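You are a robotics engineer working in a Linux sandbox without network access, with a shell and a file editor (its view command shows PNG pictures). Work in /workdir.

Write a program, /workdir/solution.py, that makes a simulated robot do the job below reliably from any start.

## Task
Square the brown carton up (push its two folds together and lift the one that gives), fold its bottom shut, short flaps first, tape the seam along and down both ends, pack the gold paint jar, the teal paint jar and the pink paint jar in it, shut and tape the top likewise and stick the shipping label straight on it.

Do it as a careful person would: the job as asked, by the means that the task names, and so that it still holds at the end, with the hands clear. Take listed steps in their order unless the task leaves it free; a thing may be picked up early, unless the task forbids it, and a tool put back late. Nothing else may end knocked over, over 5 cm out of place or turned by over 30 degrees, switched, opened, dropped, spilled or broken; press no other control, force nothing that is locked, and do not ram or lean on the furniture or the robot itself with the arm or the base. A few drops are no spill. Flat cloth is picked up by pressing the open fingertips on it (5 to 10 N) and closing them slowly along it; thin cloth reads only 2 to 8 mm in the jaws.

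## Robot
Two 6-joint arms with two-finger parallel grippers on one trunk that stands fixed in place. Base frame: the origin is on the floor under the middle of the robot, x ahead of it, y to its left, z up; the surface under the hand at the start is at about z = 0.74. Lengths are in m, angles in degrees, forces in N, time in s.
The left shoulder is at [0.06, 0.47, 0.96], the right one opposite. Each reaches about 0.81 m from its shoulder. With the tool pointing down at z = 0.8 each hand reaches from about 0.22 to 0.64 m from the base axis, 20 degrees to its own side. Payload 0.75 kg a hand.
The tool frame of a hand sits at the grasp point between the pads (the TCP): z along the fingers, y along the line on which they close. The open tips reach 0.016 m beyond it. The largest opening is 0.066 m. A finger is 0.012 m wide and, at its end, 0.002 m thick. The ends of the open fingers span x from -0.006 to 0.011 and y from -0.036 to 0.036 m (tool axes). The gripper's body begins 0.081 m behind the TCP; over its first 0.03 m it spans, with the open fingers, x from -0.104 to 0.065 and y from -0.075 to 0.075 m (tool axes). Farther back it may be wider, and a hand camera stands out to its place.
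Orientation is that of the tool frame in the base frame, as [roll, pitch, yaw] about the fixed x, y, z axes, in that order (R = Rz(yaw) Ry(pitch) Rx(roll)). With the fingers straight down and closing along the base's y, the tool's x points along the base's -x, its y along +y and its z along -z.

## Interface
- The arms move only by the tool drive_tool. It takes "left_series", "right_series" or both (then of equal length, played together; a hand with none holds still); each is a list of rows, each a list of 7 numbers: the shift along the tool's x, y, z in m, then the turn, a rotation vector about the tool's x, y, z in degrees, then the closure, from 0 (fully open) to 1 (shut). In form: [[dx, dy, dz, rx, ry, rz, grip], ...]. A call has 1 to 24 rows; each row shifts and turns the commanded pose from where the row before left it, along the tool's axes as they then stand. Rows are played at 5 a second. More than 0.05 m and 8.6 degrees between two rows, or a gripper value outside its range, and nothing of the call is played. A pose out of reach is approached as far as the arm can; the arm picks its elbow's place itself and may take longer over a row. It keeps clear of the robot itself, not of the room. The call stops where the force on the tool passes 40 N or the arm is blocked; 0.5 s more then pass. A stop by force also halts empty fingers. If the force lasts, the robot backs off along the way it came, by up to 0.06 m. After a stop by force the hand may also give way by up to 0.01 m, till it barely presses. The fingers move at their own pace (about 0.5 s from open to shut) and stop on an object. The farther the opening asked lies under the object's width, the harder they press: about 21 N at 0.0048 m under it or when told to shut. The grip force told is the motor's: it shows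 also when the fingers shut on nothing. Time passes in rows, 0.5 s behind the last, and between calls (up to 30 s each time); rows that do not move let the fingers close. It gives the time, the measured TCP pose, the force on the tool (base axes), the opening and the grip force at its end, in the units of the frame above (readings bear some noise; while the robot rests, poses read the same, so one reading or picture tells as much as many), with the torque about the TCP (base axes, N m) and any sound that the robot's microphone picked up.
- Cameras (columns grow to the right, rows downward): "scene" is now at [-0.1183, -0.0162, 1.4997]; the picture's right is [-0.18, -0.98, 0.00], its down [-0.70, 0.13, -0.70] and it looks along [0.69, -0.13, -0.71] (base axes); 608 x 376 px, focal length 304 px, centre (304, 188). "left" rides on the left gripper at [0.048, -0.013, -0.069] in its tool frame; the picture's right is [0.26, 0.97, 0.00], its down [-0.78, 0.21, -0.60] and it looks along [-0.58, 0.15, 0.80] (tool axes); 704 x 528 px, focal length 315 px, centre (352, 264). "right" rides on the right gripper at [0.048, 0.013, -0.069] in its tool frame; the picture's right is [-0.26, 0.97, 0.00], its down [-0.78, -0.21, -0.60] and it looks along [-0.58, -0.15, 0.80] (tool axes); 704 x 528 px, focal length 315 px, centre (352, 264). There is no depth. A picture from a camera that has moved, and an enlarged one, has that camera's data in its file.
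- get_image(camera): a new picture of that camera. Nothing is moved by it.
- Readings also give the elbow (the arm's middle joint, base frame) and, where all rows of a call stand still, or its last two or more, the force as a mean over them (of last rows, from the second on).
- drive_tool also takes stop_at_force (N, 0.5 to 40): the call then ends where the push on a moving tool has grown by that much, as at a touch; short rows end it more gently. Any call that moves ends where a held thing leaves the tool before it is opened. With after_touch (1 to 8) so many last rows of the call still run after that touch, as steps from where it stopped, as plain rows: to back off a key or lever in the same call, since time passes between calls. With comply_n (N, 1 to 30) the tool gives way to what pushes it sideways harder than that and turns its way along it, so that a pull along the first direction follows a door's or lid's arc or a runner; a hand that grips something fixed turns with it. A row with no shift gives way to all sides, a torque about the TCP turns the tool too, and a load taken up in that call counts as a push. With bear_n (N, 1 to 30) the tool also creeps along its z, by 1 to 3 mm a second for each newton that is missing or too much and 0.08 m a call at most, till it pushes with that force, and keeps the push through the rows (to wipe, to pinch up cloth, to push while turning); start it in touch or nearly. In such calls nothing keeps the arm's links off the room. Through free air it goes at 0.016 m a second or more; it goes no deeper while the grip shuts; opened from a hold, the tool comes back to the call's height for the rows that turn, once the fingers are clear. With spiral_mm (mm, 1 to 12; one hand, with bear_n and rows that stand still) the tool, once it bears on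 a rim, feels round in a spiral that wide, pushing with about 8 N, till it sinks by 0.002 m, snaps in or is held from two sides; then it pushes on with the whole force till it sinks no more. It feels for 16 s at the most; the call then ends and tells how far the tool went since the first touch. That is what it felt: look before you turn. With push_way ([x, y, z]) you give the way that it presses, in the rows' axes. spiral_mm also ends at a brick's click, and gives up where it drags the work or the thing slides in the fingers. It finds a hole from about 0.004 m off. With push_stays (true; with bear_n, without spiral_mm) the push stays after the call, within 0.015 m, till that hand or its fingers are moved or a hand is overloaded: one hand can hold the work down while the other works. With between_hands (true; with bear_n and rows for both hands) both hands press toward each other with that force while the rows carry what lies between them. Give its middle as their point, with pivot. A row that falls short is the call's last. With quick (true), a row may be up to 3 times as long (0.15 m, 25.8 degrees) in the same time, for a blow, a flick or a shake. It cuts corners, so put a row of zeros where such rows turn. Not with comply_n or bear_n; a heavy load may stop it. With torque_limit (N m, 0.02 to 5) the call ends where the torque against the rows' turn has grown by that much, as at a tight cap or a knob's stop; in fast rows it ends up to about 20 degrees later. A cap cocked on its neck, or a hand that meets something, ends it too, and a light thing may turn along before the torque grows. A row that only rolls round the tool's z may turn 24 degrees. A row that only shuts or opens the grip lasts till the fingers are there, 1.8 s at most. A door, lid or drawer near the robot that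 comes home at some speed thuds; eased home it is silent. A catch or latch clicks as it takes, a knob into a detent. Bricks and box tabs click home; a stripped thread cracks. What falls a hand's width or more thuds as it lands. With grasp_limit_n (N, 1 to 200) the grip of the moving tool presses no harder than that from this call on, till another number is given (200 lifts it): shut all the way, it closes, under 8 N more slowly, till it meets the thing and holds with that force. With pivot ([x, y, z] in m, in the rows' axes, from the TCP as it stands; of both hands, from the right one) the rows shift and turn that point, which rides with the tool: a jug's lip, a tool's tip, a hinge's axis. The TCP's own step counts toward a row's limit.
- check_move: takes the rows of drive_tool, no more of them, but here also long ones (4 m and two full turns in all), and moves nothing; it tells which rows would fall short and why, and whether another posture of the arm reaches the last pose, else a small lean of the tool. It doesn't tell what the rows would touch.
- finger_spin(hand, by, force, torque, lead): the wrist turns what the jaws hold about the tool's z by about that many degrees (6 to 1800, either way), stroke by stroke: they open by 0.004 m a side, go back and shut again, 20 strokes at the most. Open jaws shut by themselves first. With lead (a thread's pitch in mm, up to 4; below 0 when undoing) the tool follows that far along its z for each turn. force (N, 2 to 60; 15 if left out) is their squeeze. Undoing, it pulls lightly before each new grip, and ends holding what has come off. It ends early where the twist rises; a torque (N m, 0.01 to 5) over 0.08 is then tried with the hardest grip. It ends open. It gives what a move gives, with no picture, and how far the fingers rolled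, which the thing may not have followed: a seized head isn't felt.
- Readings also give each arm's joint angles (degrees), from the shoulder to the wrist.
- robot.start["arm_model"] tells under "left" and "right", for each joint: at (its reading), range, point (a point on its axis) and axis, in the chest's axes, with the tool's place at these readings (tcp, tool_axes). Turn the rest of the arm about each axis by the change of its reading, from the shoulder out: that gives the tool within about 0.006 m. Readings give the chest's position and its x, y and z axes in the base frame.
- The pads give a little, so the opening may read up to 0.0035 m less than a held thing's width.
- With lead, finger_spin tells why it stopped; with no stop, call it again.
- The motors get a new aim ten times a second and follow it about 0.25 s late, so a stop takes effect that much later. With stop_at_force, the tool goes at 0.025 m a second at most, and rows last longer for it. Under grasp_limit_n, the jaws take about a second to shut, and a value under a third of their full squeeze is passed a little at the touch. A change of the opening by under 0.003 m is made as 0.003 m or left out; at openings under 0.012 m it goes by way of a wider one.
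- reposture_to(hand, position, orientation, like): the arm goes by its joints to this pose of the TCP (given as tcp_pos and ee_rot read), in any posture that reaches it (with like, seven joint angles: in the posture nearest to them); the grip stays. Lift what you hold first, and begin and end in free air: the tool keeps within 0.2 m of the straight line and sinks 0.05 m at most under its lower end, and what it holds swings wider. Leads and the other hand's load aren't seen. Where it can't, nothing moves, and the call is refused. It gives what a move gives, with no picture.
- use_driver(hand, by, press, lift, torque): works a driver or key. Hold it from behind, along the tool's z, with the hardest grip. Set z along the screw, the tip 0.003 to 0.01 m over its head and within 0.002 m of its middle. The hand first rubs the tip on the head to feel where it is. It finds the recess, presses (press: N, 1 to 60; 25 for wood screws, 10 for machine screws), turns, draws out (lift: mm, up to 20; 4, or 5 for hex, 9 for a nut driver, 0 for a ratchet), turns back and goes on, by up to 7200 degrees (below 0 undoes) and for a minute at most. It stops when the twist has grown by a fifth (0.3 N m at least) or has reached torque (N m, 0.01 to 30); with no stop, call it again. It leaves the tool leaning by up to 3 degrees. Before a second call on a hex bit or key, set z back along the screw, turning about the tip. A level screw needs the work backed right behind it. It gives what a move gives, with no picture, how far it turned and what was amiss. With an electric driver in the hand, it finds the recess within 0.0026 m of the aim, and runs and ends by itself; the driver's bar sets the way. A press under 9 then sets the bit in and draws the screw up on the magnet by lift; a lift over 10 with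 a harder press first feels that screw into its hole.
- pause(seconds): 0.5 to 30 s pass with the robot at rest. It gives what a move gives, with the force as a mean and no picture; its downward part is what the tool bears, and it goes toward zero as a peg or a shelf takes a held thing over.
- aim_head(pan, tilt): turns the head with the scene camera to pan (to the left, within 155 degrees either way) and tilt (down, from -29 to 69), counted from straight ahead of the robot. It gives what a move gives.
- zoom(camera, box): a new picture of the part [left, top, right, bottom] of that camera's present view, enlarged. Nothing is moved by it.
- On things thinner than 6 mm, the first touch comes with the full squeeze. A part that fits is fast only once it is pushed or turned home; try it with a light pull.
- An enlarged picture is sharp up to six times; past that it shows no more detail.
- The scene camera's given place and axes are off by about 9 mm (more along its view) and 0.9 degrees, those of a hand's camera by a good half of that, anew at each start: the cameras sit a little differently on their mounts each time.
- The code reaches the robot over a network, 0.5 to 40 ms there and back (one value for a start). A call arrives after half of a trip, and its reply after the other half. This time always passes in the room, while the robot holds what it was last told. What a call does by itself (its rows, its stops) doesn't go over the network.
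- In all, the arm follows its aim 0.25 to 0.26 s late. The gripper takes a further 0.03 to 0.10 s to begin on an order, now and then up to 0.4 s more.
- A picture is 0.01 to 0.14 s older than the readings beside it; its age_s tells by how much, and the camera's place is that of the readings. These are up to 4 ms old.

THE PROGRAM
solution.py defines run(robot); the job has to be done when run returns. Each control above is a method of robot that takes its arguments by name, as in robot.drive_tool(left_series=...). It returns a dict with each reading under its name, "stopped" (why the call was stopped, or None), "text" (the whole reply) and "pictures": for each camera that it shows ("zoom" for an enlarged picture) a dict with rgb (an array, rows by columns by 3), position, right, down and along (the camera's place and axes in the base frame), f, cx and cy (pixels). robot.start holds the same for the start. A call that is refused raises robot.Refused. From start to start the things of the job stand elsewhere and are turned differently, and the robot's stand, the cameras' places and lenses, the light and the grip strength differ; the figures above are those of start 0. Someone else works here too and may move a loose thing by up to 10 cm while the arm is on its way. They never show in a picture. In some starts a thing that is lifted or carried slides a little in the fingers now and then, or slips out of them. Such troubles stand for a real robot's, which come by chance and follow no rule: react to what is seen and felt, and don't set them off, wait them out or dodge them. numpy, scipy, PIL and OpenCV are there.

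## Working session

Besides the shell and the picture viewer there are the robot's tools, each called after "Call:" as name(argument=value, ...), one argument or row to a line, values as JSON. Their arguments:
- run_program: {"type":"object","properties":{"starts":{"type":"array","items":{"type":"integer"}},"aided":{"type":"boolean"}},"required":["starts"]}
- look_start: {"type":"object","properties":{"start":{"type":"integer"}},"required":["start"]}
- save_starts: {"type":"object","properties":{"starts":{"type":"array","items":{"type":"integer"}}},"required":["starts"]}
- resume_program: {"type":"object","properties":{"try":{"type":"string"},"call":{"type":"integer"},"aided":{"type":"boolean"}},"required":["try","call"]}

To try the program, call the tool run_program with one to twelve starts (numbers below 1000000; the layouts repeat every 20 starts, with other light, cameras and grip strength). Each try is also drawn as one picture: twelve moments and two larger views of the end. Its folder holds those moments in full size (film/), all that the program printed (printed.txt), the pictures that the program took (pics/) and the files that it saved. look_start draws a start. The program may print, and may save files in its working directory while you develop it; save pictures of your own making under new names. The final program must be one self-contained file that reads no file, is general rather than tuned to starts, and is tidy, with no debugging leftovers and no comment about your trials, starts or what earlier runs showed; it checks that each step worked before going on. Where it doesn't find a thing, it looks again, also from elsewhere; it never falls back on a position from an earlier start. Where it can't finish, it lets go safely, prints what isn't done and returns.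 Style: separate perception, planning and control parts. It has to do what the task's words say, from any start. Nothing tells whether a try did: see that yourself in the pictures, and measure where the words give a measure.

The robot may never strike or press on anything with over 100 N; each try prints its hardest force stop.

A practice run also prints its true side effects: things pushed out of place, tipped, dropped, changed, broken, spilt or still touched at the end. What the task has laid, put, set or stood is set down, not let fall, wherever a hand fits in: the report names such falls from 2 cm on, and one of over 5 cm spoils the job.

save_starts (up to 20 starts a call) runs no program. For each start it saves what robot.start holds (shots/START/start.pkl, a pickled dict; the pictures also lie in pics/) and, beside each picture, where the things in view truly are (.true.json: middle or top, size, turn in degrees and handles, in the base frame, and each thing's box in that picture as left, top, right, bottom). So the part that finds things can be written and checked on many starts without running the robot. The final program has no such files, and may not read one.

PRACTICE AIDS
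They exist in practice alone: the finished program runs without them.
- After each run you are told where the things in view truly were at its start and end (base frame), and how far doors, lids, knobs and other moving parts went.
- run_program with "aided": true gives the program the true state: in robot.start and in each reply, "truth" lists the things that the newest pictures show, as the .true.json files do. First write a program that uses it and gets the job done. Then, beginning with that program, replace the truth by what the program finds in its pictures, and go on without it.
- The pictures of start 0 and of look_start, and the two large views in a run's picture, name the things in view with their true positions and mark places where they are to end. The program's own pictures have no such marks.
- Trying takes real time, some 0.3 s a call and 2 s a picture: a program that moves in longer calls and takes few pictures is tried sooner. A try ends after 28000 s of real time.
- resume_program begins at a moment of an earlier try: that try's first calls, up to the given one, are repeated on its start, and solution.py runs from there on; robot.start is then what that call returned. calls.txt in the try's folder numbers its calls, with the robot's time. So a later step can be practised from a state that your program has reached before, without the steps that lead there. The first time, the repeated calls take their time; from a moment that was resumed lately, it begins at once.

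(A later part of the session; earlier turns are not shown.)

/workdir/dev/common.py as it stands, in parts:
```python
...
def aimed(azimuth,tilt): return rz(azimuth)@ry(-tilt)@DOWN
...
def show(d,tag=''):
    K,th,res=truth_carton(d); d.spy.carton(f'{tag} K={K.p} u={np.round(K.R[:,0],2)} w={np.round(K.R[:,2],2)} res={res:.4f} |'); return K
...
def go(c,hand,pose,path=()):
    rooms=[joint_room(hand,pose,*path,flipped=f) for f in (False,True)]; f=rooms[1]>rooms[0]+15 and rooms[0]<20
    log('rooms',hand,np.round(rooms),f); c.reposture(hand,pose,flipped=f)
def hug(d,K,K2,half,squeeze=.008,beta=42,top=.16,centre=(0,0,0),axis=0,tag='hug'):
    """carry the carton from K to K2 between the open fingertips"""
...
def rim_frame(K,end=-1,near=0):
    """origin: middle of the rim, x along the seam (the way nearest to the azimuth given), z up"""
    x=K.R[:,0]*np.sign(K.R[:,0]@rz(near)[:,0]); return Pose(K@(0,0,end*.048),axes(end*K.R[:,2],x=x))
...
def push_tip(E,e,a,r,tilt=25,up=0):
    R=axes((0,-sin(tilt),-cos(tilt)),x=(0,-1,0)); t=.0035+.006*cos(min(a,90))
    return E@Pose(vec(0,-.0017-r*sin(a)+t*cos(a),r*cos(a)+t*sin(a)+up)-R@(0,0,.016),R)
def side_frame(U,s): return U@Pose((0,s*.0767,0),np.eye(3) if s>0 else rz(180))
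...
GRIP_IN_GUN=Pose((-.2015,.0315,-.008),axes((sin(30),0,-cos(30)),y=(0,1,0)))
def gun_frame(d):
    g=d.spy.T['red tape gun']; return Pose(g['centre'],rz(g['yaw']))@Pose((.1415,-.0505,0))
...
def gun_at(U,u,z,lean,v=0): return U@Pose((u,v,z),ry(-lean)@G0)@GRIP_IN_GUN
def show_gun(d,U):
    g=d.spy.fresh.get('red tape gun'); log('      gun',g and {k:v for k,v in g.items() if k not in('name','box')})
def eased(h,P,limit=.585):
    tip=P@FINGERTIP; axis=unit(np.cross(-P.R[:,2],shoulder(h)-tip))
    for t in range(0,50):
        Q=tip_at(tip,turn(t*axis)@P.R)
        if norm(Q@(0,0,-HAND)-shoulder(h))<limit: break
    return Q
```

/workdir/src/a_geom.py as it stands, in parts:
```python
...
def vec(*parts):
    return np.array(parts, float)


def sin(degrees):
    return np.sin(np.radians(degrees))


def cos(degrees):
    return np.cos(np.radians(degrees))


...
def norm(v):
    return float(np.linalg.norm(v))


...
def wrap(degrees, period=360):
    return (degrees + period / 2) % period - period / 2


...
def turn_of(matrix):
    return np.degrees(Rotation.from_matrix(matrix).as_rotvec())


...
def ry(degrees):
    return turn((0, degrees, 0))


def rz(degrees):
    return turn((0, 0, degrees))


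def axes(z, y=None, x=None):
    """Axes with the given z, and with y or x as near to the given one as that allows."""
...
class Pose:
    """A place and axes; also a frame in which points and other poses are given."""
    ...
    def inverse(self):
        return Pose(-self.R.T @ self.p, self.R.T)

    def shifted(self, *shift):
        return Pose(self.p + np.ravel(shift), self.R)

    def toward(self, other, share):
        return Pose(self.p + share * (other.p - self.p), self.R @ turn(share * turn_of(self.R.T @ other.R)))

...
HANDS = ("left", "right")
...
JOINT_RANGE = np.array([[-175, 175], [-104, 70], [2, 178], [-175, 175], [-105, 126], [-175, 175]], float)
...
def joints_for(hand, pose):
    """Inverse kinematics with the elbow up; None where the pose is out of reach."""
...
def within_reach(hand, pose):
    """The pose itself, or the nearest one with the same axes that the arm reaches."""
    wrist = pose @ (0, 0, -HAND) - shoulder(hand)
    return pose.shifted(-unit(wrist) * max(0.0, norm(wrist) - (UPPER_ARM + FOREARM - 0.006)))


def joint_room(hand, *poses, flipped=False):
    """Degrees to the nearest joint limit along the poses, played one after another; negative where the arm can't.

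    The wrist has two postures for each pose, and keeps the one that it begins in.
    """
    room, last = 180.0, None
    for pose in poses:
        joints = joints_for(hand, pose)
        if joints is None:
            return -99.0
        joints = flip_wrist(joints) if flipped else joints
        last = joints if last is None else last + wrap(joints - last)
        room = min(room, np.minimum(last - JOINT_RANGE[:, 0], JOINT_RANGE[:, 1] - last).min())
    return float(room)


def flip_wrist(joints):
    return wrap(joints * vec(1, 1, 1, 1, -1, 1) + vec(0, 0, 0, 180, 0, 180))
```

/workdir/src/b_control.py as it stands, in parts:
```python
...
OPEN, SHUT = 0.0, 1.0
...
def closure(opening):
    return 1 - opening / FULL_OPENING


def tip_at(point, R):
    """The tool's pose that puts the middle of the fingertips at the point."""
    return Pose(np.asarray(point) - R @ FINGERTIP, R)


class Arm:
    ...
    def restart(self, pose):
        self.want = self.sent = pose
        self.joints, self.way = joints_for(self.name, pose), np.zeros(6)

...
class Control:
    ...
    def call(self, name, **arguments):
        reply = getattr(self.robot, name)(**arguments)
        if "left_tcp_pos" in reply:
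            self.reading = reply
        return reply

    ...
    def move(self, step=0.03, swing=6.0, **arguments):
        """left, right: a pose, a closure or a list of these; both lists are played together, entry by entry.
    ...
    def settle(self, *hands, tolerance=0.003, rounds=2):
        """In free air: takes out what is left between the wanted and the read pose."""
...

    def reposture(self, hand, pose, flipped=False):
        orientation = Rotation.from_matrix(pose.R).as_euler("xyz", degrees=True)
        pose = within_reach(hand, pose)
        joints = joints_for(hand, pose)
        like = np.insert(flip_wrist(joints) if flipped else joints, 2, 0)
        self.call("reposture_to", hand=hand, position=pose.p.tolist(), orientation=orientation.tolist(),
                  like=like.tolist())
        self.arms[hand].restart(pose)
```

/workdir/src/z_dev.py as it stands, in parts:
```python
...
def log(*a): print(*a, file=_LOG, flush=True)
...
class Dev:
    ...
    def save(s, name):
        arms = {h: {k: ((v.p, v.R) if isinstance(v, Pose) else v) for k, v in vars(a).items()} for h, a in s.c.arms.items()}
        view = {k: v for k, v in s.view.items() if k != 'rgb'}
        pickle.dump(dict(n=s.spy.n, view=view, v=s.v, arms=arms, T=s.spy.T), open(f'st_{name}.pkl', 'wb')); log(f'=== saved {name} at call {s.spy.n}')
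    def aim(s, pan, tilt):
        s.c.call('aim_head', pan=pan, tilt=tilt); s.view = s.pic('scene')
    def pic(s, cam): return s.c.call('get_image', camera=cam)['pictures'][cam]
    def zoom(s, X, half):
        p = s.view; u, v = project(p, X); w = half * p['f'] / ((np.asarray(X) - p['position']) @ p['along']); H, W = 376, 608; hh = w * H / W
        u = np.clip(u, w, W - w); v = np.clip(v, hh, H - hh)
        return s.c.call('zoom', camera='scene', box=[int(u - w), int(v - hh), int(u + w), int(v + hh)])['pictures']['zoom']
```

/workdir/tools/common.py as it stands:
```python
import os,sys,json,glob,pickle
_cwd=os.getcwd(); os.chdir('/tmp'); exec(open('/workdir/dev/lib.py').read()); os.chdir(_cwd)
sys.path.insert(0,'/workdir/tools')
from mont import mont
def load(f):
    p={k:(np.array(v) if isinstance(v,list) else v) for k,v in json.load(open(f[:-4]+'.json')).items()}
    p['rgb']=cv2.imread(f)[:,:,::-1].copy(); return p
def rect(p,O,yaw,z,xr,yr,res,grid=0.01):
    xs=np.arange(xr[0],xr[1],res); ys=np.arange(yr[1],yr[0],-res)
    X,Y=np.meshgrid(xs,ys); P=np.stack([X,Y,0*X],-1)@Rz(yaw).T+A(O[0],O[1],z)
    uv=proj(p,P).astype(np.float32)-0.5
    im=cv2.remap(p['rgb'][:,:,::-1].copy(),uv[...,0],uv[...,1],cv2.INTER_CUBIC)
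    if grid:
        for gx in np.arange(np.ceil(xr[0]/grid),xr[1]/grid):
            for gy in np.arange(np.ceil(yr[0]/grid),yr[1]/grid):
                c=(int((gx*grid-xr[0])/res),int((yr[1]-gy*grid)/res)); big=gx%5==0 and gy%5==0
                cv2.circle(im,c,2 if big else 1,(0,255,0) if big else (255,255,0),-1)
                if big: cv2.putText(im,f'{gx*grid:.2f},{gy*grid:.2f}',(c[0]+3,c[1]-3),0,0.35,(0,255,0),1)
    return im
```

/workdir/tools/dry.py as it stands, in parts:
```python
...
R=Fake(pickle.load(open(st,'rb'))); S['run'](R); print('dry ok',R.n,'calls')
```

```bash
cd /workdir; cat src/z_dev.py dev/common.py; cat dev/x.py; cat tools/b.sh tools/s.sh
```

```text
# ---------------- development harness (not part of the final program) ----------------
import pickle, os, json, time, traceback
np.set_printoptions(precision=4, suppress=True, linewidth=200)
_LOG = open('log.txt', 'w')
def log(*a): print(*a, file=_LOG, flush=True)
class Spy:
    """wraps robot: counts calls, keeps truth, logs"""
    def __init__(s, robot):
        s._r = robot; s.start = robot.start; s.Refused = robot.Refused; s.n = 0; s.T = {}; s.fresh = {}; s.c = None; s.upd(robot.start); s.tag = ''
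    def upd(s, r):
        if r.get('truth'):
            s.fresh = {t['name']: t for t in r['truth']}; s.T.update(s.fresh)
    def __getattr__(s, name):
        def f(**kw):
            r = getattr(s._r, name)(**kw); s.n += 1; s.upd(r)
            if name in ('drive_tool', 'reposture_to') and s.c is not None:
                for h in HANDS:
                    if h + '_series' in kw:
                        p = np.array(r[h + '_tcp_pos']); w = s.c.want(h); R = Rotation.from_euler('xyz', r[h + '_ee_rot'], degrees=True).as_matrix()
                        log(f"#{s.n} t={r['time_s']} {h[0]} p={np.round(p,3)} e={np.round((p-w.p)*1000).astype(int)} r={np.round(turn_of(R@w.R.T)).astype(int)} F={np.round(r[h+'_ft_force']).astype(int)} w={r[h+'_width']} g={r[h+'_gripper_force']:.0f} room={joint_room(h,w):.0f}")
                extra = [l for l in r['text'].split('\n') if 'joints allow' not in l and 'stops so far' not in l and 'mean force' not in l and l.split(':')[0].replace('left_','').replace('right_','') not in ('stopped','time_s','tcp_pos','ee_rot','ft_force','ft_torque','width','gripper_force','joint angles','elbow','chest position','chest axes','head pan, tilt')]
                if r['stopped'] or extra: log('   !!', r['stopped'], extra)
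            return r
        return f
    def carton(s, tag=''):
        o = []; fl = []
        for n, t in s.fresh.items():
            if n == 'brown carton': o.insert(0, f"C{t['centre']} yaw{t['yaw']} tilt{t['tilt']}")
            elif n.startswith('brown carton') and 'now' in t:
                k = ''.join(w[0] for w in n.split()[2:])
                if abs(t['now']) > .7: fl.append(k + f"={t['now']:.0f}")
            elif n != 'brown carton inside' and n.startswith('brown carton') or 'tape' in n and 'gun' not in n: o.append(str(t))
        log('   TRUTH', tag, ' '.join(o + sorted(fl)))
def project(p, X):
    d = np.asarray(X, float) - p['position']; z = d @ p['along']
    return np.stack([p['cx'] + p['f'] * (d @ p['right']) / z, p['cy'] + p['f'] * (d @ p['down']) / z], -1)
class Dev:
    def __init__(s, robot, state=None):
        s.spy = Spy(robot); s.c = Control(s.spy); s.spy.c = s.c; s.view = robot.start['pictures'].get('scene'); s.v = {}
        if state:
            d = pickle.load(open(state, 'rb')); s.spy.n = d['n']; s.view = d['view']; s.v = d['v']; s.spy.T = {**d['T'], **s.spy.T}
            for h in HANDS:
                a = s.c.arms[h]
                for k, v in d['arms'][h].items(): setattr(a, k, Pose(*v) if k in ('want', 'sent') else v)
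    def save(s, name):
        arms = {h: {k: ((v.p, v.R) if isinstance(v, Pose) else v) for k, v in vars(a).items()} for h, a in s.c.arms.items()}
        view = {k: v for k, v in s.view.items() if k != 'rgb'}
        pickle.dump(dict(n=s.spy.n, view=view, v=s.v, arms=arms, T=s.spy.T), open(f'st_{name}.pkl', 'wb')); log(f'=== saved {name} at call {s.spy.n}')
    def aim(s, pan, tilt):
        s.c.call('aim_head', pan=pan, tilt=tilt); s.view = s.pic('scene')
    def pic(s, cam): return s.c.call('get_image', camera=cam)['pictures'][cam]
    def zoom(s, X, half):
        p = s.view; u, v = project(p, X); w = half * p['f'] / ((np.asarray(X) - p['position']) @ p['along']); H, W = 376, 608; hh = w * H / W
        u = np.clip(u, w, W - w); v = np.clip(v, hh, H - hh)
        return s.c.call('zoom', camera='scene', box=[int(u - w), int(v - hh), int(u + w), int(v + hh)])['pictures']['zoom']
TABLE=0.74
DOWN=axes((0,0,-1),y=(0,1,0))
def flat_frame(d):
    t=d.spy.T['brown carton']; return Pose((*t['centre'][:2],TABLE),rz(t['yaw']+90))
def lean(side,tilt): return axes((0,-side*sin(tilt),-cos(tilt)),x=(-1,0,0))
def feel_table(c,poses):
    z={}
    for dz in (.004,0,-.004,-.008,-.012,-.016,-.02):
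        W={h:P.shifted(0,0,dz) for h,P in poses.items() if h not in z}
        if not W: break
        c.move(**W,step=.005)
        for h in W:
            if c.pose(h).p[2]-c.want(h).p[2]>.0032: z[h]=c.pose(h).p[2]-poses[h].p[2]
    return z
def aimed(azimuth,tilt): return rz(azimuth)@ry(-tilt)@DOWN
def move_jar(d,name,xy,hand='left',az=None,tilt=0):
    c=d.c; p=np.array(d.spy.T[name+' paint jar']['centre']); p[2]=.785; q=vec(*xy,.786)
    a=lambda p:atan(*(p-shoulder(hand))[1::-1]) if az is None else az
    P,Q=Pose(p,aimed(a(p),tilt)),Pose(q,aimed(a(q),tilt))
    c.move(**{hand:[OPEN,P.shifted(0,0,.09),P,SHUT,P.shifted(0,0,.09),Q.shifted(0,0,.09),Q,OPEN,Q.shifted(0,0,.1)]})
    log('jar',name,d.spy.T[name+' paint jar'])
def truth_carton(d,fresh=True):
    """carton frame K (u to the left wall, v front->back, w bottom->top), fold angle"""
    T={n[13:]:t for n,t in (d.spy.fresh if fresh else d.spy.T).items() if n.startswith('brown carton') and 'inside' not in n}
    th=[t['now'] if n!='back wall' else 180-t['now'] for n,t in T.items() if n.endswith('wall')]; th=th[0] if th else d.v.get('theta',90)
    s=.15*vec(-cos(th),sin(th),0); n=vec(sin(th),cos(th),0); h=.00175
    mid={'front':-s/2-(0,h,0),'back':s/2+(0,h,0),'left':vec(.11,0,0)+h*n,'right':vec(-.11,0,0)-h*n}; a=[]; b=[]
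    for name,t in T.items():
        w=name.split()
        if not w: a.append(mid['front']); b.append(t['centre'])
        elif w[-1]=='wall': a.append(mid[w[0]]); b.append(t['centre'])
        elif w[-1]=='flap': a.append(mid[w[0]]+vec(0,0,(.048 if w[0] in('front','back') else .044)*(1 if w[1]=='top' else -1))); b.append(t['pivot'])
    a,b=np.array(a),np.array(b); R=Rotation.align_vectors(b-b.mean(0),a-a.mean(0))[0].as_matrix(); K=Pose(b.mean(0)-R@a.mean(0),R)
    d.v['theta']=th
    return K,th,np.abs(K@a-b).max()
def show(d,tag=''):
    K,th,res=truth_carton(d); d.spy.carton(f'{tag} K={K.p} u={np.round(K.R[:,0],2)} w={np.round(K.R[:,2],2)} res={res:.4f} |'); return K
def fresh_dev(robot,shut=HANDS,aim=(-5,50)):
    d=Dev(robot)
    for h in shut: d.c.arms[h].grip=SHUT
    d.aim(*aim); return d
def go(c,hand,pose,path=()):
    rooms=[joint_room(hand,pose,*path,flipped=f) for f in (False,True)]; f=rooms[1]>rooms[0]+15 and rooms[0]<20
    log('rooms',hand,np.round(rooms),f); c.reposture(hand,pose,flipped=f)
def hug(d,K,K2,half,squeeze=.008,beta=42,top=.16,centre=(0,0,0),axis=0,tag='hug'):
    """carry the carton from K to K2 between the open fingertips"""
    c=d.c; a=np.eye(3)[axis]*np.sign(K.R[1,axis]); dirn=unit(-K.R[2]-K2.R[2]); dirn=unit(dirn-a*(a@dirn))
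    def hand(h,C,gap,up=0):
        s=SIDE[h]; R=axes(-s*a*cos(beta)+dirn*sin(beta),x=dirn+s*a)
        return (C@Pose(vec(*centre)+s*a*(half+gap)-R@(-.006,0,.016),R)).shifted(0,0,up)
    mid=[K.toward(K2,t) for t in np.linspace(0,1,7)]
    path=[K.shifted(0,0,.02)]+[Pose((*P.p[:2],TABLE+.02+np.abs(P.R[2])@(.1135,.0785,.123)),P.R) for P in mid[1:-1]]+[K2.shifted(0,0,.02),K2]
    for h in HANDS: go(c,h,hand(h,K,.04,.1),[hand(h,C,0) for C in path])
    show(d,'above'); c.move(**{h:[OPEN,hand(h,K,.04)] for h in HANDS}); show(d,'gap 40'); c.move(**{h:hand(h,K,.015) for h in HANDS}); c.settle(*HANDS); show(d,'gap 15'); d.zoom(K.p,.25)
    for g in (0,-squeeze/2,-squeeze):
        c.move(**{h:hand(h,K,g) for h in HANDS},step=.005); show(d,f'{tag} gap {g}')
    d.zoom(K.p,.25)
    for i,C in enumerate(path):
        c.move(**{h:hand(h,C,-squeeze) for h in HANDS},step=.012,swing=5); K_=show(d,f'{tag} {i}'); log('      off',np.round((K_.p-C.p)*1000),np.round(turn_of(K_.R@C.R.T)))
        if norm(turn_of(K_.R@C.R.T))>25: d.zoom(K.p,.25); raise Trouble('lost')
    c.move(**{h:[hand(h,K2,0),hand(h,K2,.04)] for h in HANDS},step=.008); show(d,f'RES {tag} released')
    c.move(**{h:hand(h,K2,.05,.12) for h in HANDS})
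def flap_grip(h,C,back=0,out=0,phi=42,end=-1,deep=.018):
    """pinch on the short flap at the carton's end (-1 bottom), coming from the side that is up while it lies"""
    sg=np.sign(C.R[1,0]); side=sg*SIDE[h]; z=vec(0,-sin(phi),-end*cos(phi))
    return C@Pose((side*.1117,0,end*.044),turn((0,end*side*out,0)))@Pose(vec(0,0,end*(.075-deep))-back*z,axes(z,y=(sg,0,0)))
def park(c,h):
    p=c.want(h)
    c.move(**{h:Pose((*p.p[:2],max(p.p[2],1.02)),p.R)}); c.reposture(h,Pose((.33,SIDE[h]*.3,1.05),DOWN))
def tumble_pinch(d,K,K2,out=25):
    c=d.c
    mid=[K.toward(K2,t) for t in np.linspace(0,1,7)]
    path=[Pose((*P.p[:2],TABLE+.024+np.abs(P.R[2])@(.1135,.0785,.123)),P.R) for P in mid[1:]]+[K2.shifted(0,0,.008)]
    for h in HANDS: go(c,h,flap_grip(h,K,.08,8),[flap_grip(h,C,0,out) for C in [K]+path])
    c.move(**{h:[OPEN,flap_grip(h,K,.04,8)] for h in HANDS}); c.settle(*HANDS)
    c.move(**{h:flap_grip(h,K,0,8) for h in HANDS},step=.01); show(d,'in')
    c.move(**{h:[closure(.02),flap_grip(h,K,0,out)] for h in HANDS},step=.006); show(d,'splayed')
    c.move(left=SHUT,right=SHUT); show(d,'shut')
    for i,C in enumerate(path):
        c.move(**{h:flap_grip(h,C,0,out) for h in HANDS},step=.012,swing=5); K_=show(d,f'tumble {i}'); log('      off',np.round((K_.p-C.p)*1000),np.round(turn_of(K_.R@C.R.T)))
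        if norm(turn_of(K_.R@C.R.T))>25: d.zoom(K.p,.25); raise Trouble('lost')
    d.zoom(K2.p,.25)
    c.move(left=OPEN,right=OPEN); show(d,'RES open')
    c.move(**{h:[flap_grip(h,K2,0,10),flap_grip(h,K2,.06,10)] for h in HANDS},step=.015)
def rim_frame(K,end=-1,near=0):
    """origin: middle of the rim, x along the seam (the way nearest to the azimuth given), z up"""
    x=K.R[:,0]*np.sign(K.R[:,0]@rz(near)[:,0]); return Pose(K@(0,0,end*.048),axes(end*K.R[:,2],x=x))
def long_grip(h,U,out=0,back=0,along=0,phi=0,deep=.02,shear=0,tilt=None):
    s=SIDE[h]; z=vec(sin(phi),0,-cos(phi)); tilt=out if tilt is None else tilt
    edge=Pose((along+s*.075*sin(shear),s*(.075*cos(shear)+.0017),0),rx(-s*out))@Pose((0,0,.075),rx(-s*(tilt-out)))
    return U@edge@Pose(vec(0,0,-deep)-back*z,axes(z,y=(0,1,0)))
def take_long(d,h,U,out,tilt,path=(),**k):
    c=d.c; G=lambda o,back=0:long_grip(h,U,o,back,tilt=tilt,**k)
    go(c,h,G(out,.065),path); c.move(**{h:[OPEN,G(out,.045)]}); c.settle(h); c.move(**{h:[G(out),SHUT]},step=.01); show(d,f'{h} pinched w={c.opening(h)}')
def shear_of(d,U):
    K,th,_=truth_carton(d); return (th-90)*np.sign(K.R[:,0]@U.R[:,0])*np.sign(K.R[:,1]@U.R[:,1])
def short_tip(U,e,a,r,y=.025,tilt=15,h='right',up=0):
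    s=SIDE[h]; R=axes((.33,-s*sin(tilt),-cos(tilt)),y=(0,1,0)); t=.0035+.006*abs(cos(min(a,90)))
    return U@tip_at((e*(.11-r*sin(a)+t*cos(a)),-s*y,-.004+r*cos(a)+t*sin(a)+up),R)
def end_frame(V,e,shear=0):
    """frame on the hinge of a short flap: y outward, z up; V: rim frame whose y is normal to the short walls"""
    return V@Pose((e*.11*sin(shear),e*(.11*cos(shear)+.0017),-.004),np.eye(3) if e>0 else rz(180))
def wall_frame(d,end=-1):
    K,th,_=truth_carton(d); n=K.R@vec(sin(th),cos(th),0); n*=np.sign(n[1]); u=K.R[:,0]*np.sign(K.R[:,0]@n)
    V=Pose(K@(0,0,end*.048),axes(UP,y=n)); return V,atan(u@V.R[:,0],u@V.R[:,1])
def edge_grip(E,e,out=0,back=0,tilt=None,deep=.02):
    tilt=out if tilt is None else tilt
    return E@Pose((0,0,0),rx(-out))@Pose((0,0,.075),rx(out-tilt))@Pose((0,0,back-deep),axes(-UP,y=(0,e,0)))
def push_tip(E,e,a,r,tilt=25,up=0):
    R=axes((0,-sin(tilt),-cos(tilt)),x=(0,-1,0)); t=.0035+.006*cos(min(a,90))
    return E@Pose(vec(0,-.0017-r*sin(a)+t*cos(a),r*cos(a)+t*sin(a)+up)-R@(0,0,.016),R)
def side_frame(U,s): return U@Pose((0,s*.0767,0),np.eye(3) if s>0 else rz(180))
def crimp_pose(E,e,y,z,tilt=12,v=.018):
    """E: hinge frame (y outward); the D405 side (+x of the rim frame) is raised"""
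    R=axes((e*sin(tilt),0,-cos(tilt)),y=(0,e,0)); return E@tip_at((e*v,y,z),R)
def hold_pose(U,u,z,tilt=35,v=0):
    return tip_at(U@(u,v,z),aimed(U.yaw-35,tilt))
GRIP_IN_GUN=Pose((-.2015,.0315,-.008),axes((sin(30),0,-cos(30)),y=(0,1,0)))
def gun_frame(d):
    g=d.spy.T['red tape gun']; return Pose(g['centre'],rz(g['yaw']))@Pose((.1415,-.0505,0))
G0=np.column_stack([(0,0,-1),(1,0,0),(0,-1,0)])
def gun_at(U,u,z,lean,v=0): return U@Pose((u,v,z),ry(-lean)@G0)@GRIP_IN_GUN
def show_gun(d,U):
    g=d.spy.fresh.get('red tape gun'); log('      gun',g and {k:v for k,v in g.items() if k not in('name','box')})
def eased(h,P,limit=.585):
    tip=P@FINGERTIP; axis=unit(np.cross(-P.R[:,2],shoulder(h)-tip))
    for t in range(0,50):
        Q=tip_at(tip,turn(t*axis)@P.R)
        if norm(Q@(0,0,-HAND)-shoulder(h))<limit: break
    return Q
def run(robot):
    d=Dev(robot,'/workdir/runs/051_start10/st_crimped.pkl'); c=d.c
    park(c,'left'); park(c,'right')
    K=show(d,'start'); U=rim_frame(K,near=-90); U2=Pose((.36,-.04,U.p[2]),rz(-45))
    G=lambda h,U,out,back=0:long_grip(h,U,out,back)
    take_long(d,'right',U,0,6,[G('right',U.toward(U2,t),6) for t in (0,.5,1)])
    c.move(right=[G('right',U.toward(U2,t).shifted(0,0,.012),6) for t in np.linspace(0,1,4)]+[G('right',U2,3)],step=.015)
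    c.move(right=[OPEN,G('right',U2,3,.06)],step=.015); K=show(d,'released'); d.save('yawed')
    U=rim_frame(K,near=-45) if robot.start['text'] else U2
    def T(h,a,r=.045,tilt=33,u=0,**k): return eased(h,push_tip(side_frame(U@Pose((u,0,0)),SIDE[h]),SIDE[h],a,r,tilt=tilt,**k))
    for h in HANDS: go(c,h,T(h,-30,.07,up=.03),[T(h,90)])
    c.move(**{h:[SHUT,T(h,-25,.06)] for h in HANDS}); c.settle(*HANDS)
    for As in ((0,15),(30,45,60),(75,90)):
        c.move(**{h:[T(h,a) for a in As] for h in HANDS},step=.006); show(d,f'flap {As}')
    d.zoom(U.p,.22); d.save('longs')
    c.move(right=T('right',90,.028,45,.04,up=-.002),left=T('left',90,.05,30,-.04,up=-.002),step=.008); show(d,'apart')
    c.move(left=[hold_pose(U,-.05,.003,v=.03),OPEN,hold_pose(U,-.05,.003),hold_pose(U,-.05,-.003)],step=.006); show(d,'left over seam'); d.zoom(U.p,.22)
    c.move(right=[T('right',60,.06,45,.04),T('right',0,.09,45,.04,up=.04)]); show(d,'RES left holds'); d.zoom(U.p,.22)
    d.aim(-25,50); P=gun_frame(d)@GRIP_IN_GUN; d.v['U']=(U.p,U.R); d.v['P']=(P.p,P.R)
    go(c,'right',P.shifted(0,0,.12),[P]); c.move(right=[OPEN,P.shifted(0,0,.06)]); c.settle('right'); c.move(right=[P,SHUT,SHUT],step=.015)
    c.move(right=P.shifted(0,0,.2),step=.02); show_gun(d,U)
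    c.move(right=gun_at(U,.17,.02,-10),step=.02,swing=4); c.settle('right'); show_gun(d,U); d.zoom(U@(.1,0,.05),.25); d.save('gun')
    for u,z,l in ((.15,-.05,-10),(.125,.015,0),(0,.015,15),(-.125,.015,45),(-.125,-.05,50),(-.125,-.05,20)): log('room',u,z,l,joint_room('right',gun_at(U,u,z,l)))
#!/bin/bash
cd /workdir; cat src/a_geom.py src/b_control.py src/z_dev.py dev/common.py ${1:-dev/x.py} > solution.py; python3 -m py_compile solution.py
#!/bin/bash
# s.sh [log grep] [picture grep] [cols] [width]
cd /workdir; tools/show.sh ${3:-2} ${4:-500} "${1:-TRUTH|saved|!!|rooms|off}" "${2:-zoom}" | sed -E 's/C\[.*tilt[0-9]+//; s/res=[0-9.]+//; s/ bw=[0-9]+//; s/ rw=[0-9]+//; s/ +/ /g; s/TRUTH //; s/ [lrbf]tf=-?[0-3]\b//g; s/ (b|r)w=?[0-9]*$//'
```

```bash
cd /workdir; cat runs/052_start10/log.txt | cut -c1-260 | tail -60; ls runs | tail -5; ls runs/052_start10
```

```text
#149 t=327.0 l p=[0.408 0.087 1.03 ] e=[ 0 -1 10] r=[-1 -1  0] F=[-2  2 -5] w=0.066 g=0 room=41
#151 t=329.8 r p=[ 0.412 -0.103  1.032] e=[-1  1 12] r=[ 1 -1  0] F=[-2 -3 -6] w=0.066 g=0 room=42
   TRUTH start K=[ 0.4001 -0.0099  0.864 ] u=[-0.02  1.   -0.  ] w=[ 0. -0. -1.] res=0.0007 | C[0.323, -0.008, 0.864] yaw-89.0 tilt90 bbf=-1 fbf=-1 lbf=96 ltf=1 lw=87 rbf=97 rtf=-1 rw=87
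rooms right [23. -4.] False
#154 t=334.9 r p=[ 0.32  -0.011  1.013] e=[0 1 1] r=[0 0 0] F=[10 20  5] w=0.066 g=0 room=24
#155 t=337.0 r p=[ 0.325 -0.01   0.968] e=[-1  1  1] r=[0 0 0] F=[-2 -3  0] w=0.0025 g=22 room=24
   TRUTH right pinched w=0.0025 K=[ 0.4094 -0.0105  0.869 ] u=[-0.01  1.   -0.  ] w=[ 0.06  0.   -1.  ] res=0.0006 | C[0.333, -0.008, 0.864] yaw-89.0 tilt86 bbf=-1 bw=93 fbf=-3 lbf=94 ltf=1 lw=87 rbf=95 rtf=-1 rw=87
#156 t=340.1 r p=[ 0.303 -0.096  0.969] e=[0 0 2] r=[0 0 0] F=[ -8 -11  -1] w=0.0025 g=22 room=51
#157 t=343.3 r p=[ 0.302 -0.098  1.028] e=[0 0 1] r=[0 0 0] F=[ 0 -2 -6] w=0.0658 g=0 room=41
   TRUTH released K=[ 0.3715 -0.042   0.864 ] u=[-0.71  0.71 -0.  ] w=[ 0. -0. -1.] res=0.0004 | C[0.315, -0.094, 0.864] yaw-45.0 tilt90 bbf=-1 bw=92 fbf=-1 lbf=89 ltf=1 lw=88 rbf=89 rtf=-1 rw=88
=== saved yawed at call 157
rooms left [20. 18.] False
rooms right [18.  8.] False
#160 t=350.8 l p=[0.453 0.042 0.976] e=[1 0 1] r=[ 0 -1  0] F=[-16  12  -4] w=0.0 g=16 room=25
#160 t=350.8 r p=[ 0.288 -0.124  0.977] e=[0 0 1] r=[0 0 0] F=[1 1 5] w=0.0 g=16 room=20
#161 t=353.1 l p=[0.439 0.027 0.971] e=[11 10  0] r=[ 1 -1  2] F=[22 -9  3] w=0.0 g=17 room=25
#161 t=353.1 r p=[ 0.311 -0.1    0.97 ] e=[-3  0 -1] r=[0 0 0] F=[-11 -13  -2] w=0.0 g=17 room=18
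   TRUTH flap (0, 15) K=[ 0.3715 -0.0408  0.864 ] u=[-0.69  0.72 -0.  ] w=[ 0. -0. -1.] res=0.0004 | C[0.314, -0.092, 0.864] yaw-46.0 tilt90 bbf=8 btf=1 bw=93 fbf=13 lbf=89 ltf=1 lw=87 rbf=89 rw=87
#162 t=355.6 l p=[0.423 0.006 0.96 ] e=[18 13  7] r=[ 0 -2  2] F=[ 2 10  8] w=0.0 g=16 room=23
#162 t=355.6 r p=[ 0.333 -0.077  0.952] e=[-5 -1 -2] r=[0 1 0] F=[-12 -14   2] w=0.0 g=16 room=16
   TRUTH flap (30, 45, 60) K=[ 0.3665 -0.0448  0.864 ] u=[-0.67  0.74 -0.  ] w=[-0. -0. -1.] res=0.0006 | C[0.307, -0.094, 0.864] yaw-48.0 tilt90 bbf=41 bw=93 fbf=57 ftf=2 lbf=89 ltf=1 lw=87 rbf=89 rw=87
#163 t=357.6 l p=[ 0.413 -0.006  0.942] e=[15  8 13] r=[-1 -2  2] F=[-10  20   7] w=0.0 g=17 room=20
#163 t=357.6 r p=[ 0.344 -0.068  0.933] e=[0 1 4] r=[0 0 0] F=[-3  0  8] w=0.0 g=17 room=18
   TRUTH flap (75, 90) K=[ 0.366 -0.047  0.864] u=[-0.66  0.75  0.  ] w=[-0. -0. -1.] res=0.0003 | C[0.306, -0.095, 0.864] yaw-49.0 tilt90 bbf=79 btf=-2 bw=93 fbf=83 ftf=3 lbf=90 ltf=1 lw=87 rbf=89 rw=87
=== saved longs at call 164
#165 t=359.7 l p=[0.374 0.009 0.945] e=[ 7 -1 18] r=[-2 -2  1] F=[ 16 -13   8] w=0.0 g=16 room=28
#165 t=359.7 r p=[ 0.355 -0.106  0.935] e=[-3  6 11] r=[ 1 -1  1] F=[ 4 12  3] w=0.0 g=16 room=38
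   TRUTH apart K=[ 0.3425 -0.0475  0.864 ] u=[-0.79  0.61  0.  ] w=[-0.  0. -1.] res=0.0002 | C[0.298, -0.11, 0.864] yaw-38.0 tilt90 bbf=73 btf=-3 bw=88 fbf=78 ftf=3 lbf=89 ltf=1 lw=92 rbf=90 rw=92
#166 t=365.4 l p=[0.363 0.022 0.947] e=[ 7  0 18] r=[-2 -1  1] F=[ 11 -10   7] w=0.0648 g=0 room=49
#167 t=367.4 l p=[0.343 0.003 0.936] e=[ 8  2 13] r=[-1 -1  1] F=[ 2  4 12] w=0.0648 g=0 room=48
   TRUTH left over seam K=[ 0.3225 -0.062   0.864 ] u=[-0.99  0.13 -0.  ] w=[ 0.  0. -1.] res=0.0003 | C[0.312, -0.138, 0.864] yaw-8.0 tilt90 bbf=90 btf=-3 bw=90 fbf=78 ftf=2 lbf=90 ltf=1 lw=90 rbf=90 rw=90
#169 t=369.7 r p=[ 0.331 -0.139  1.055] e=[ 0 -1  1] r=[0 0 0] F=[ 0 -1 -7] w=0.0 g=17 room=11
   TRUTH RES left holds K=[ 0.3213 -0.0635  0.8647] u=[-1.    0.08 -0.04] w=[ 0.04 -0.   -1.  ] res=0.0007 | C[0.314, -0.14, 0.864] yaw-5.0 tilt90 bbf=90 btf=-5 bw=90 fbf=42 lbf=90 ltf=1 lw=90 rbf=90 rtf=-1 rw=90
rooms right [1. 0.] False
#174 t=375.7 r p=[ 0.431 -0.429  0.821] e=[1 1 0] r=[0 0 0] F=[2 2 4] w=0.066 g=0 room=41
#175 t=376.4 r p=[ 0.43 -0.43  0.81] e=[-1  1 49] r=[0 1 0] F=[0 3 3] w=0.066 g=0 room=1
   !! None ["right hand out of reach, approached as far as the arm can: row 1 (row 1: the arm can't take that pose from this posture; short by 0.005 m and 0.0 degrees)"]
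#176 t=379.2 r p=[ 0.429 -0.43   0.963] e=[-1  0  2] r=[0 0 0] F=[ 1 -1 -8] w=0.0 g=16 room=51
      gun None
#177 t=384.5 r p=[ 0.496 -0.294  1.06 ] e=[-2  0  1] r=[0 0 0] F=[-10  -4  -4] w=0.0 g=16 room=65
#178 t=388.6 r p=[ 0.542 -0.204  1.127] e=[-2  0  2] r=[ 0 -1  0] F=[-5 -3 -1] w=0.0 g=16 room=40
      gun None
=== saved gun at call 179
room 0.15 -0.05 -10 56.72621502162909
room 0.125 0.015 0 21.51066214732063
room 0 0.015 15 32.31144594937825
room -0.125 0.015 45 27.232757823258936
room -0.125 -0.05 50 24.871386697504462
room -0.125 -0.05 20 49.29573319573008
048_start10
049_start10
050_start10
051_start10
052_start10
calls.txt
film
film.png
log.txt
pics
printed.txt
solution.py
st_gun.pkl
st_longs.pkl
st_yawed.pkl
```

```bash
cd /workdir; cat > /tmp/g.py <<'E'
import json,glob,sys
exec(open('src/a_geom.py').read())
np.set_printoptions(precision=3,suppress=True,linewidth=200)
for s in range(20):
    T={}
    for f in glob.glob(f'shots/{s}/pics/*.true.json'):
        j=json.load(open(f)); j=j if isinstance(j,list) else j.get('things',j)
        for t in j: T[t['name']]=t
    g=T.get('red tape gun')
    if not g: print(s,'none'); continue
    G=Pose(g['centre'],rz(g['yaw']))@Pose((.1415,-.0505,0))
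    o=[]
    for p in (0,15,30,45):
        P=G@Pose((-.2015,.0315,-.008),axes((sin(p),0,-cos(p)),y=(0,1,0)))
        o.append((round(joint_room('right',P)),round(joint_room('right',P,flipped=True))))
    P=G@Pose((-.2015,.0315,-.008),axes((sin(30),0,-cos(30)),y=(0,1,0)))
    print(s,g['centre'],g['yaw'],P.p,o,np.round(joints_for('right',P)))
E
python3 /tmp/g.py; python3 - <<'E'
import pickle
d=pickle.load(open('/workdir/runs/052_start10/st_gun.pkl','rb')); print(d['T']['red tape gun']); print(d['v'])
E
```

```text
0 none
1 none
2 none
3 none
4 none
5 none
6 none
7 none
8 none
9 none
10 none
11 none
12 none
13 none
14 none
15 none
16 none
17 [0.433, -0.465, 0.769] 13.0 [ 0.379 -0.497  0.761] [(49, -5), (40, 23), (15, 31), (-4, 25)] [ -13.   19.  147.  136.   18. -160.]
18 none
19 [0.438, -0.62, 0.769] 5.0 [ 0.38  -0.644  0.761] [(44, -5), (47, 22), (43, 43), (10, 39)] [ -40.   23.  135.   91.   21. -131.]
{'name': 'red tape gun', 'centre': [0.489, -0.407, 0.769], 'size': [0.307, 0.125, 0.058], 'yaw': 4.0, 'tilt': 0, 'foot_top_z': [0.74, 0.798], 'handles': [[0.397, -0.43, 0.769]]}
{'theta': 89.7, 'U': (array([ 0.37150812, -0.0420105 ,  0.91199962]), array([[ 7.06067401e-01,  7.08144634e-01, -4.19176562e-05],
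       [-7.08144626e-01,  7.06067400e-01,  1.26905111e-04],
       [ 1.19463864e-04, -5.99197992e-05,  9.99999991e-01]])), 'P': (array([ 0.43047153, -0.43013911,  0.761     ]), array([[-0.86391581, -0.06975647,  0.49878203],
       [-0.06041088,  0.99756405,  0.03487824],
       [-0.5       ,  0.        , -0.8660254 ]]))}
```

View /workdir/runs/052_start10/film.png

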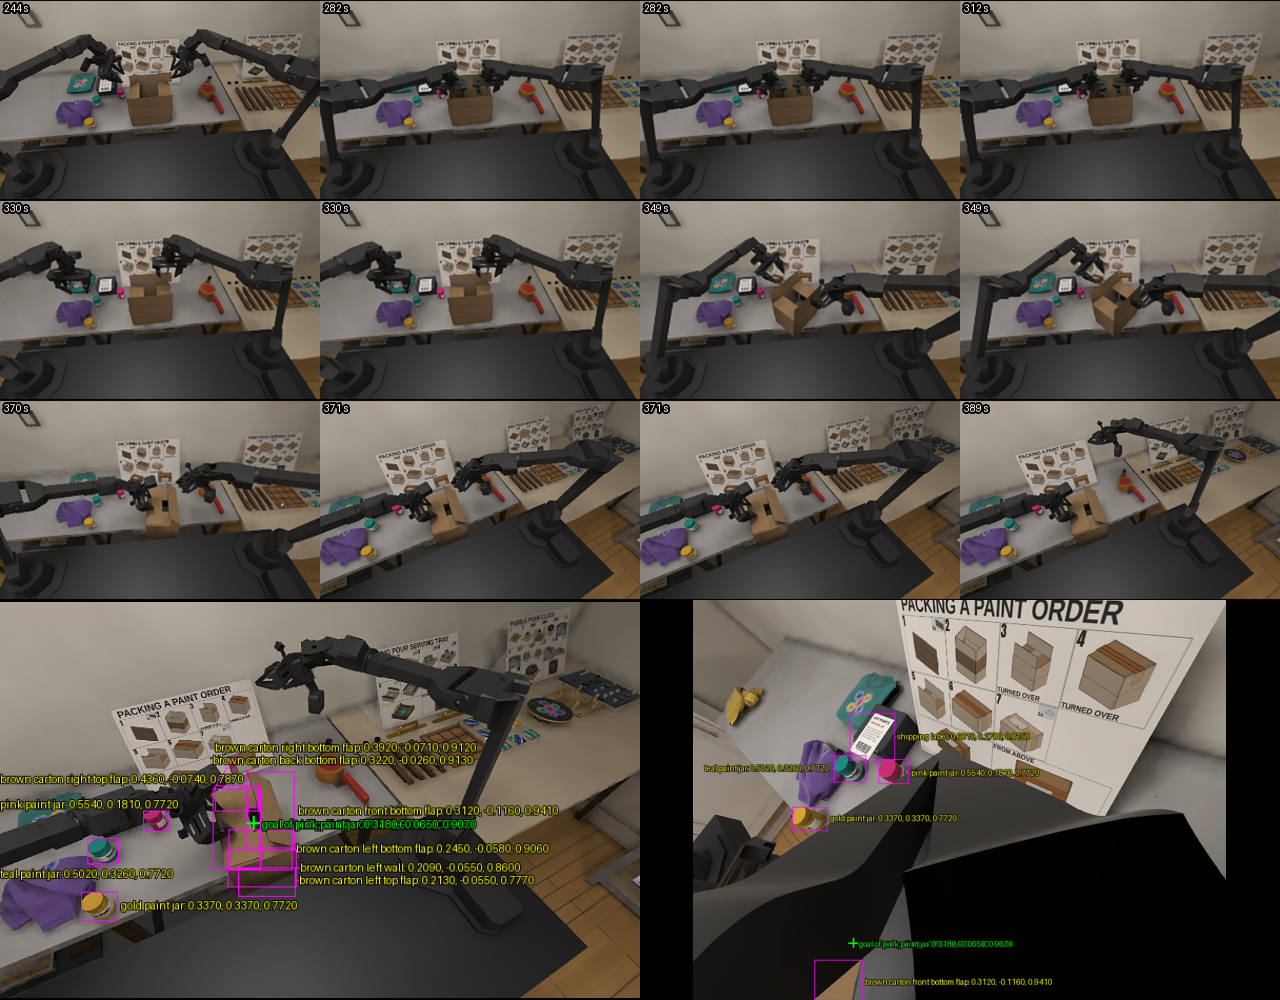

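```bash
cd /workdir; python3 - <<'E'
import re
s=open('src/a_geom.py').read()
i=s.index('def joint_room(')
s=s[:i]+'''def flip_wrist(joints):
    """The other posture of the wrist for the same pose."""
    return wrap(joints * vec(1, 1, 1, 1, -1, 1) + vec(0, 0, 0, 180, 0, 180))


def between(poses, step=0.02, swing=5.0):
    """The poses with more of them in between."""
    path = [poses[0]]
    for first, second in zip(poses, poses[1:]):
        way = first.inverse() @ second
        count = int(np.ceil(max(norm(way.p) / step, norm(turn_of(way.R)) / swing, 1e-9)))
        path += [first.toward(second, (k + 1) / count) for k in range(count)]
    return path


def joint_room(hand, *poses, flipped=False):
    """Degrees to the nearest joint limit along the poses, played one after another; negative where the arm can't.

    The wrist has two postures for each pose, and keeps the one that it begins in.
    """
    room, last = 180.0, None
    for pose in between(poses):
        joints = joints_for(hand, pose)
        if joints is None:
            return -99.0
        joints = flip_wrist(joints) if flipped else joints
        last = joints if last is None else last + wrap(joints - last)
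        room = min(room, np.minimum(last - JOINT_RANGE[:, 0], JOINT_RANGE[:, 1] - last).min())
    return float(room)


def posture_for(hand, pose, *path):
    """Joints for the pose from which the path can be played, with the forearm twisted little if that will do."""
    poses = [within_reach(hand, each) for each in (pose, *path)]
    joints = joints_for(hand, poses[0])
    options = [(min(joint_room(hand, *poses, flipped=flipped), 20) - abs(option[3]) / 30, option)
               for flipped, option in ((False, joints), (True, flip_wrist(joints)))]
    return max(options, key=lambda scored: scored[0])[1]
'''
open('src/a_geom.py','w').write(s)
s=open('src/b_control.py').read()
i=s.index('    def reposture(')
s=s[:i]+'''    def reposture(self, hand, pose, *path):
        """Goes by the joints to the pose, in a posture from which the path can be played."""
        like = np.insert(posture_for(hand, pose, *path), 2, 0)
        pose = within_reach(hand, pose)
        orientation = Rotation.from_matrix(pose.R).as_euler("xyz", degrees=True)
        self.call("reposture_to", hand=hand, position=pose.p.tolist(), orientation=orientation.tolist(),
                  like=like.tolist())
        self.arms[hand].restart(pose)
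'''
open('src/b_control.py','w').write(s)
s=open('dev/common.py').read()
a=s.index('def go('); b=s.index('def hug(')
s=s[:a]+'''def go(c,hand,pose,path=()):
    log('rooms',hand,[round(joint_room(hand,pose,*path,flipped=f)) for f in (False,True)],np.round(posture_for(hand,pose,*path))); c.reposture(hand,pose,*path)
'''+s[b:]
s+='''
def gun_hover(P): return Pose(P.p+(0,0,.06),P.R@ry(-7)) if (P.R@ry(-7))[2,2]>P.R[2,2] else Pose(P.p+(0,0,.06),P.R@ry(7))
def take_gun(d):
    c=d.c; d.aim(-55,50); P=gun_frame(d)@GRIP_IN_GUN; d.v['P']=(P.p,P.R); H=gun_hover(P)
    go(c,'right',P.shifted(0,0,.22)); c.move(right=OPEN); go(c,'right',H,[P]); c.move(right=H.toward(P,.15)); c.settle('right'); c.move(right=[P,SHUT,SHUT],step=.015)
    c.move(right=H.shifted(0,0,.02),step=.02); show_gun(d,None); go(c,'right',P.shifted(0,0,.25)); show_gun(d,None)
'''
open('dev/common.py','w').write(s)
E
cat > dev/x.py <<'E'
def run(robot):
    d=Dev(robot,'/workdir/runs/052_start10/st_yawed.pkl'); c=d.c
    K=show(d,'start'); U=rim_frame(K,near=-45); u0=-.04
    RL=aimed(U.yaw-10,30)
    def L(a,r=.05,up=0):
        t=.0035+.002*cos(min(a,90))+(.075-r)*.4*max(0,cos(min(a*1.6,90)))
        return tip_at(side_frame(U@Pose((u0,0,0)),1)@(0,-.0017-r*sin(a)+t*cos(a),r*cos(a)+t*sin(a)+up),RL)
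    def T(a,r=.042,tilt=33,u=u0+.008,**k): return eased('right',push_tip(side_frame(U@Pose((u,0,0)),-1),-1,a,r,tilt=tilt,**k))
    go(c,'left',L(-30,.07,up=.03),[L(90)]); go(c,'right',T(-30,.07,up=.03),[T(90)])
    c.move(left=[SHUT,L(-22,.055)],right=[SHUT,T(-25,.055)]); c.settle(*HANDS)
    lead=lambda P,a:P.shifted(U.R@vec(0,-.012*cos(a),-.008*sin(a)))
    for As in ((0,15),(30,45,60),(75,90)):
        c.move(left=[lead(L(a),a) for a in As],right=[T(a) for a in As],step=.006); show(d,f'flap {As}')
    c.move(left=L(90,up=-.010),right=T(90,up=-.012),step=.006); show(d,'pressed')
    H=lambda v,z,u=u0:tip_at(U@(u,v,z),RL)
    c.move(left=[closure(.02),H(.018,-.006),closure(.04),H(.008,-.006),closure(.05),H(0,-.006),H(0,-.016)],step=.006); show(d,'left over seam'); d.zoom(U.p,.22)
    c.move(right=[T(90,up=.01),T(30,.07,up=.03),T(0,.1,up=.06)]); K=show(d,'RES left holds'); d.zoom(U.p,.22); d.save('held')
    U=rim_frame(K,near=-45) if robot.start['text'] else U; d.v['U']=(U.p,U.R)
    take_gun(d)
    go(c,'right',gun_at(U,.18,.08,-10),[gun_at(U,.15,-.05,-10)]); show_gun(d,U); d.aim(-15,45)
    c.move(right=gun_at(U,.16,-.05,-10),step=.02,swing=4); c.settle('right'); show(d,'gun'); d.zoom(U@(.1,0,.0),.2); d.pic('right'); d.pic('left'); d.save('gun')
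E
tools/b.sh; python3 tools/dry.py; grep -E 'rooms|!!' /tmp/dry/log.txt
```

```text
call 16 flipped right
dry ok 29 calls
rooms left [47, -5] [ 45.  17.  81.   7.  53. -14.]
   !! None ['']
rooms right [32, 17] [  69.   -6.  114.  -22.   44. -142.]
   !! None ['']
   !! None ['']
   !! None ['']
   !! None ['']
   !! None ['']
   !! None ['']
   !! None ['']
   !! None ['']
rooms right [54, -3] [  7. -12. 124.  -2.  38.   4.]
   !! None ['']
   !! None ['']
rooms right [1, 36] [  7.  10. 142.  12.  -9. -10.]
   !! None ['']
   !! None ['']
   !! None ['']
   !! None ['']
   !! None ['']
   !! None ['']
rooms right [58, -3] [  7. -14. 120.  -2.  44.   4.]
   !! None ['']
rooms right [28, 32] [ 19.   5.  79.  37.  45. 147.]
   !! None ['']
   !! None ['']
```

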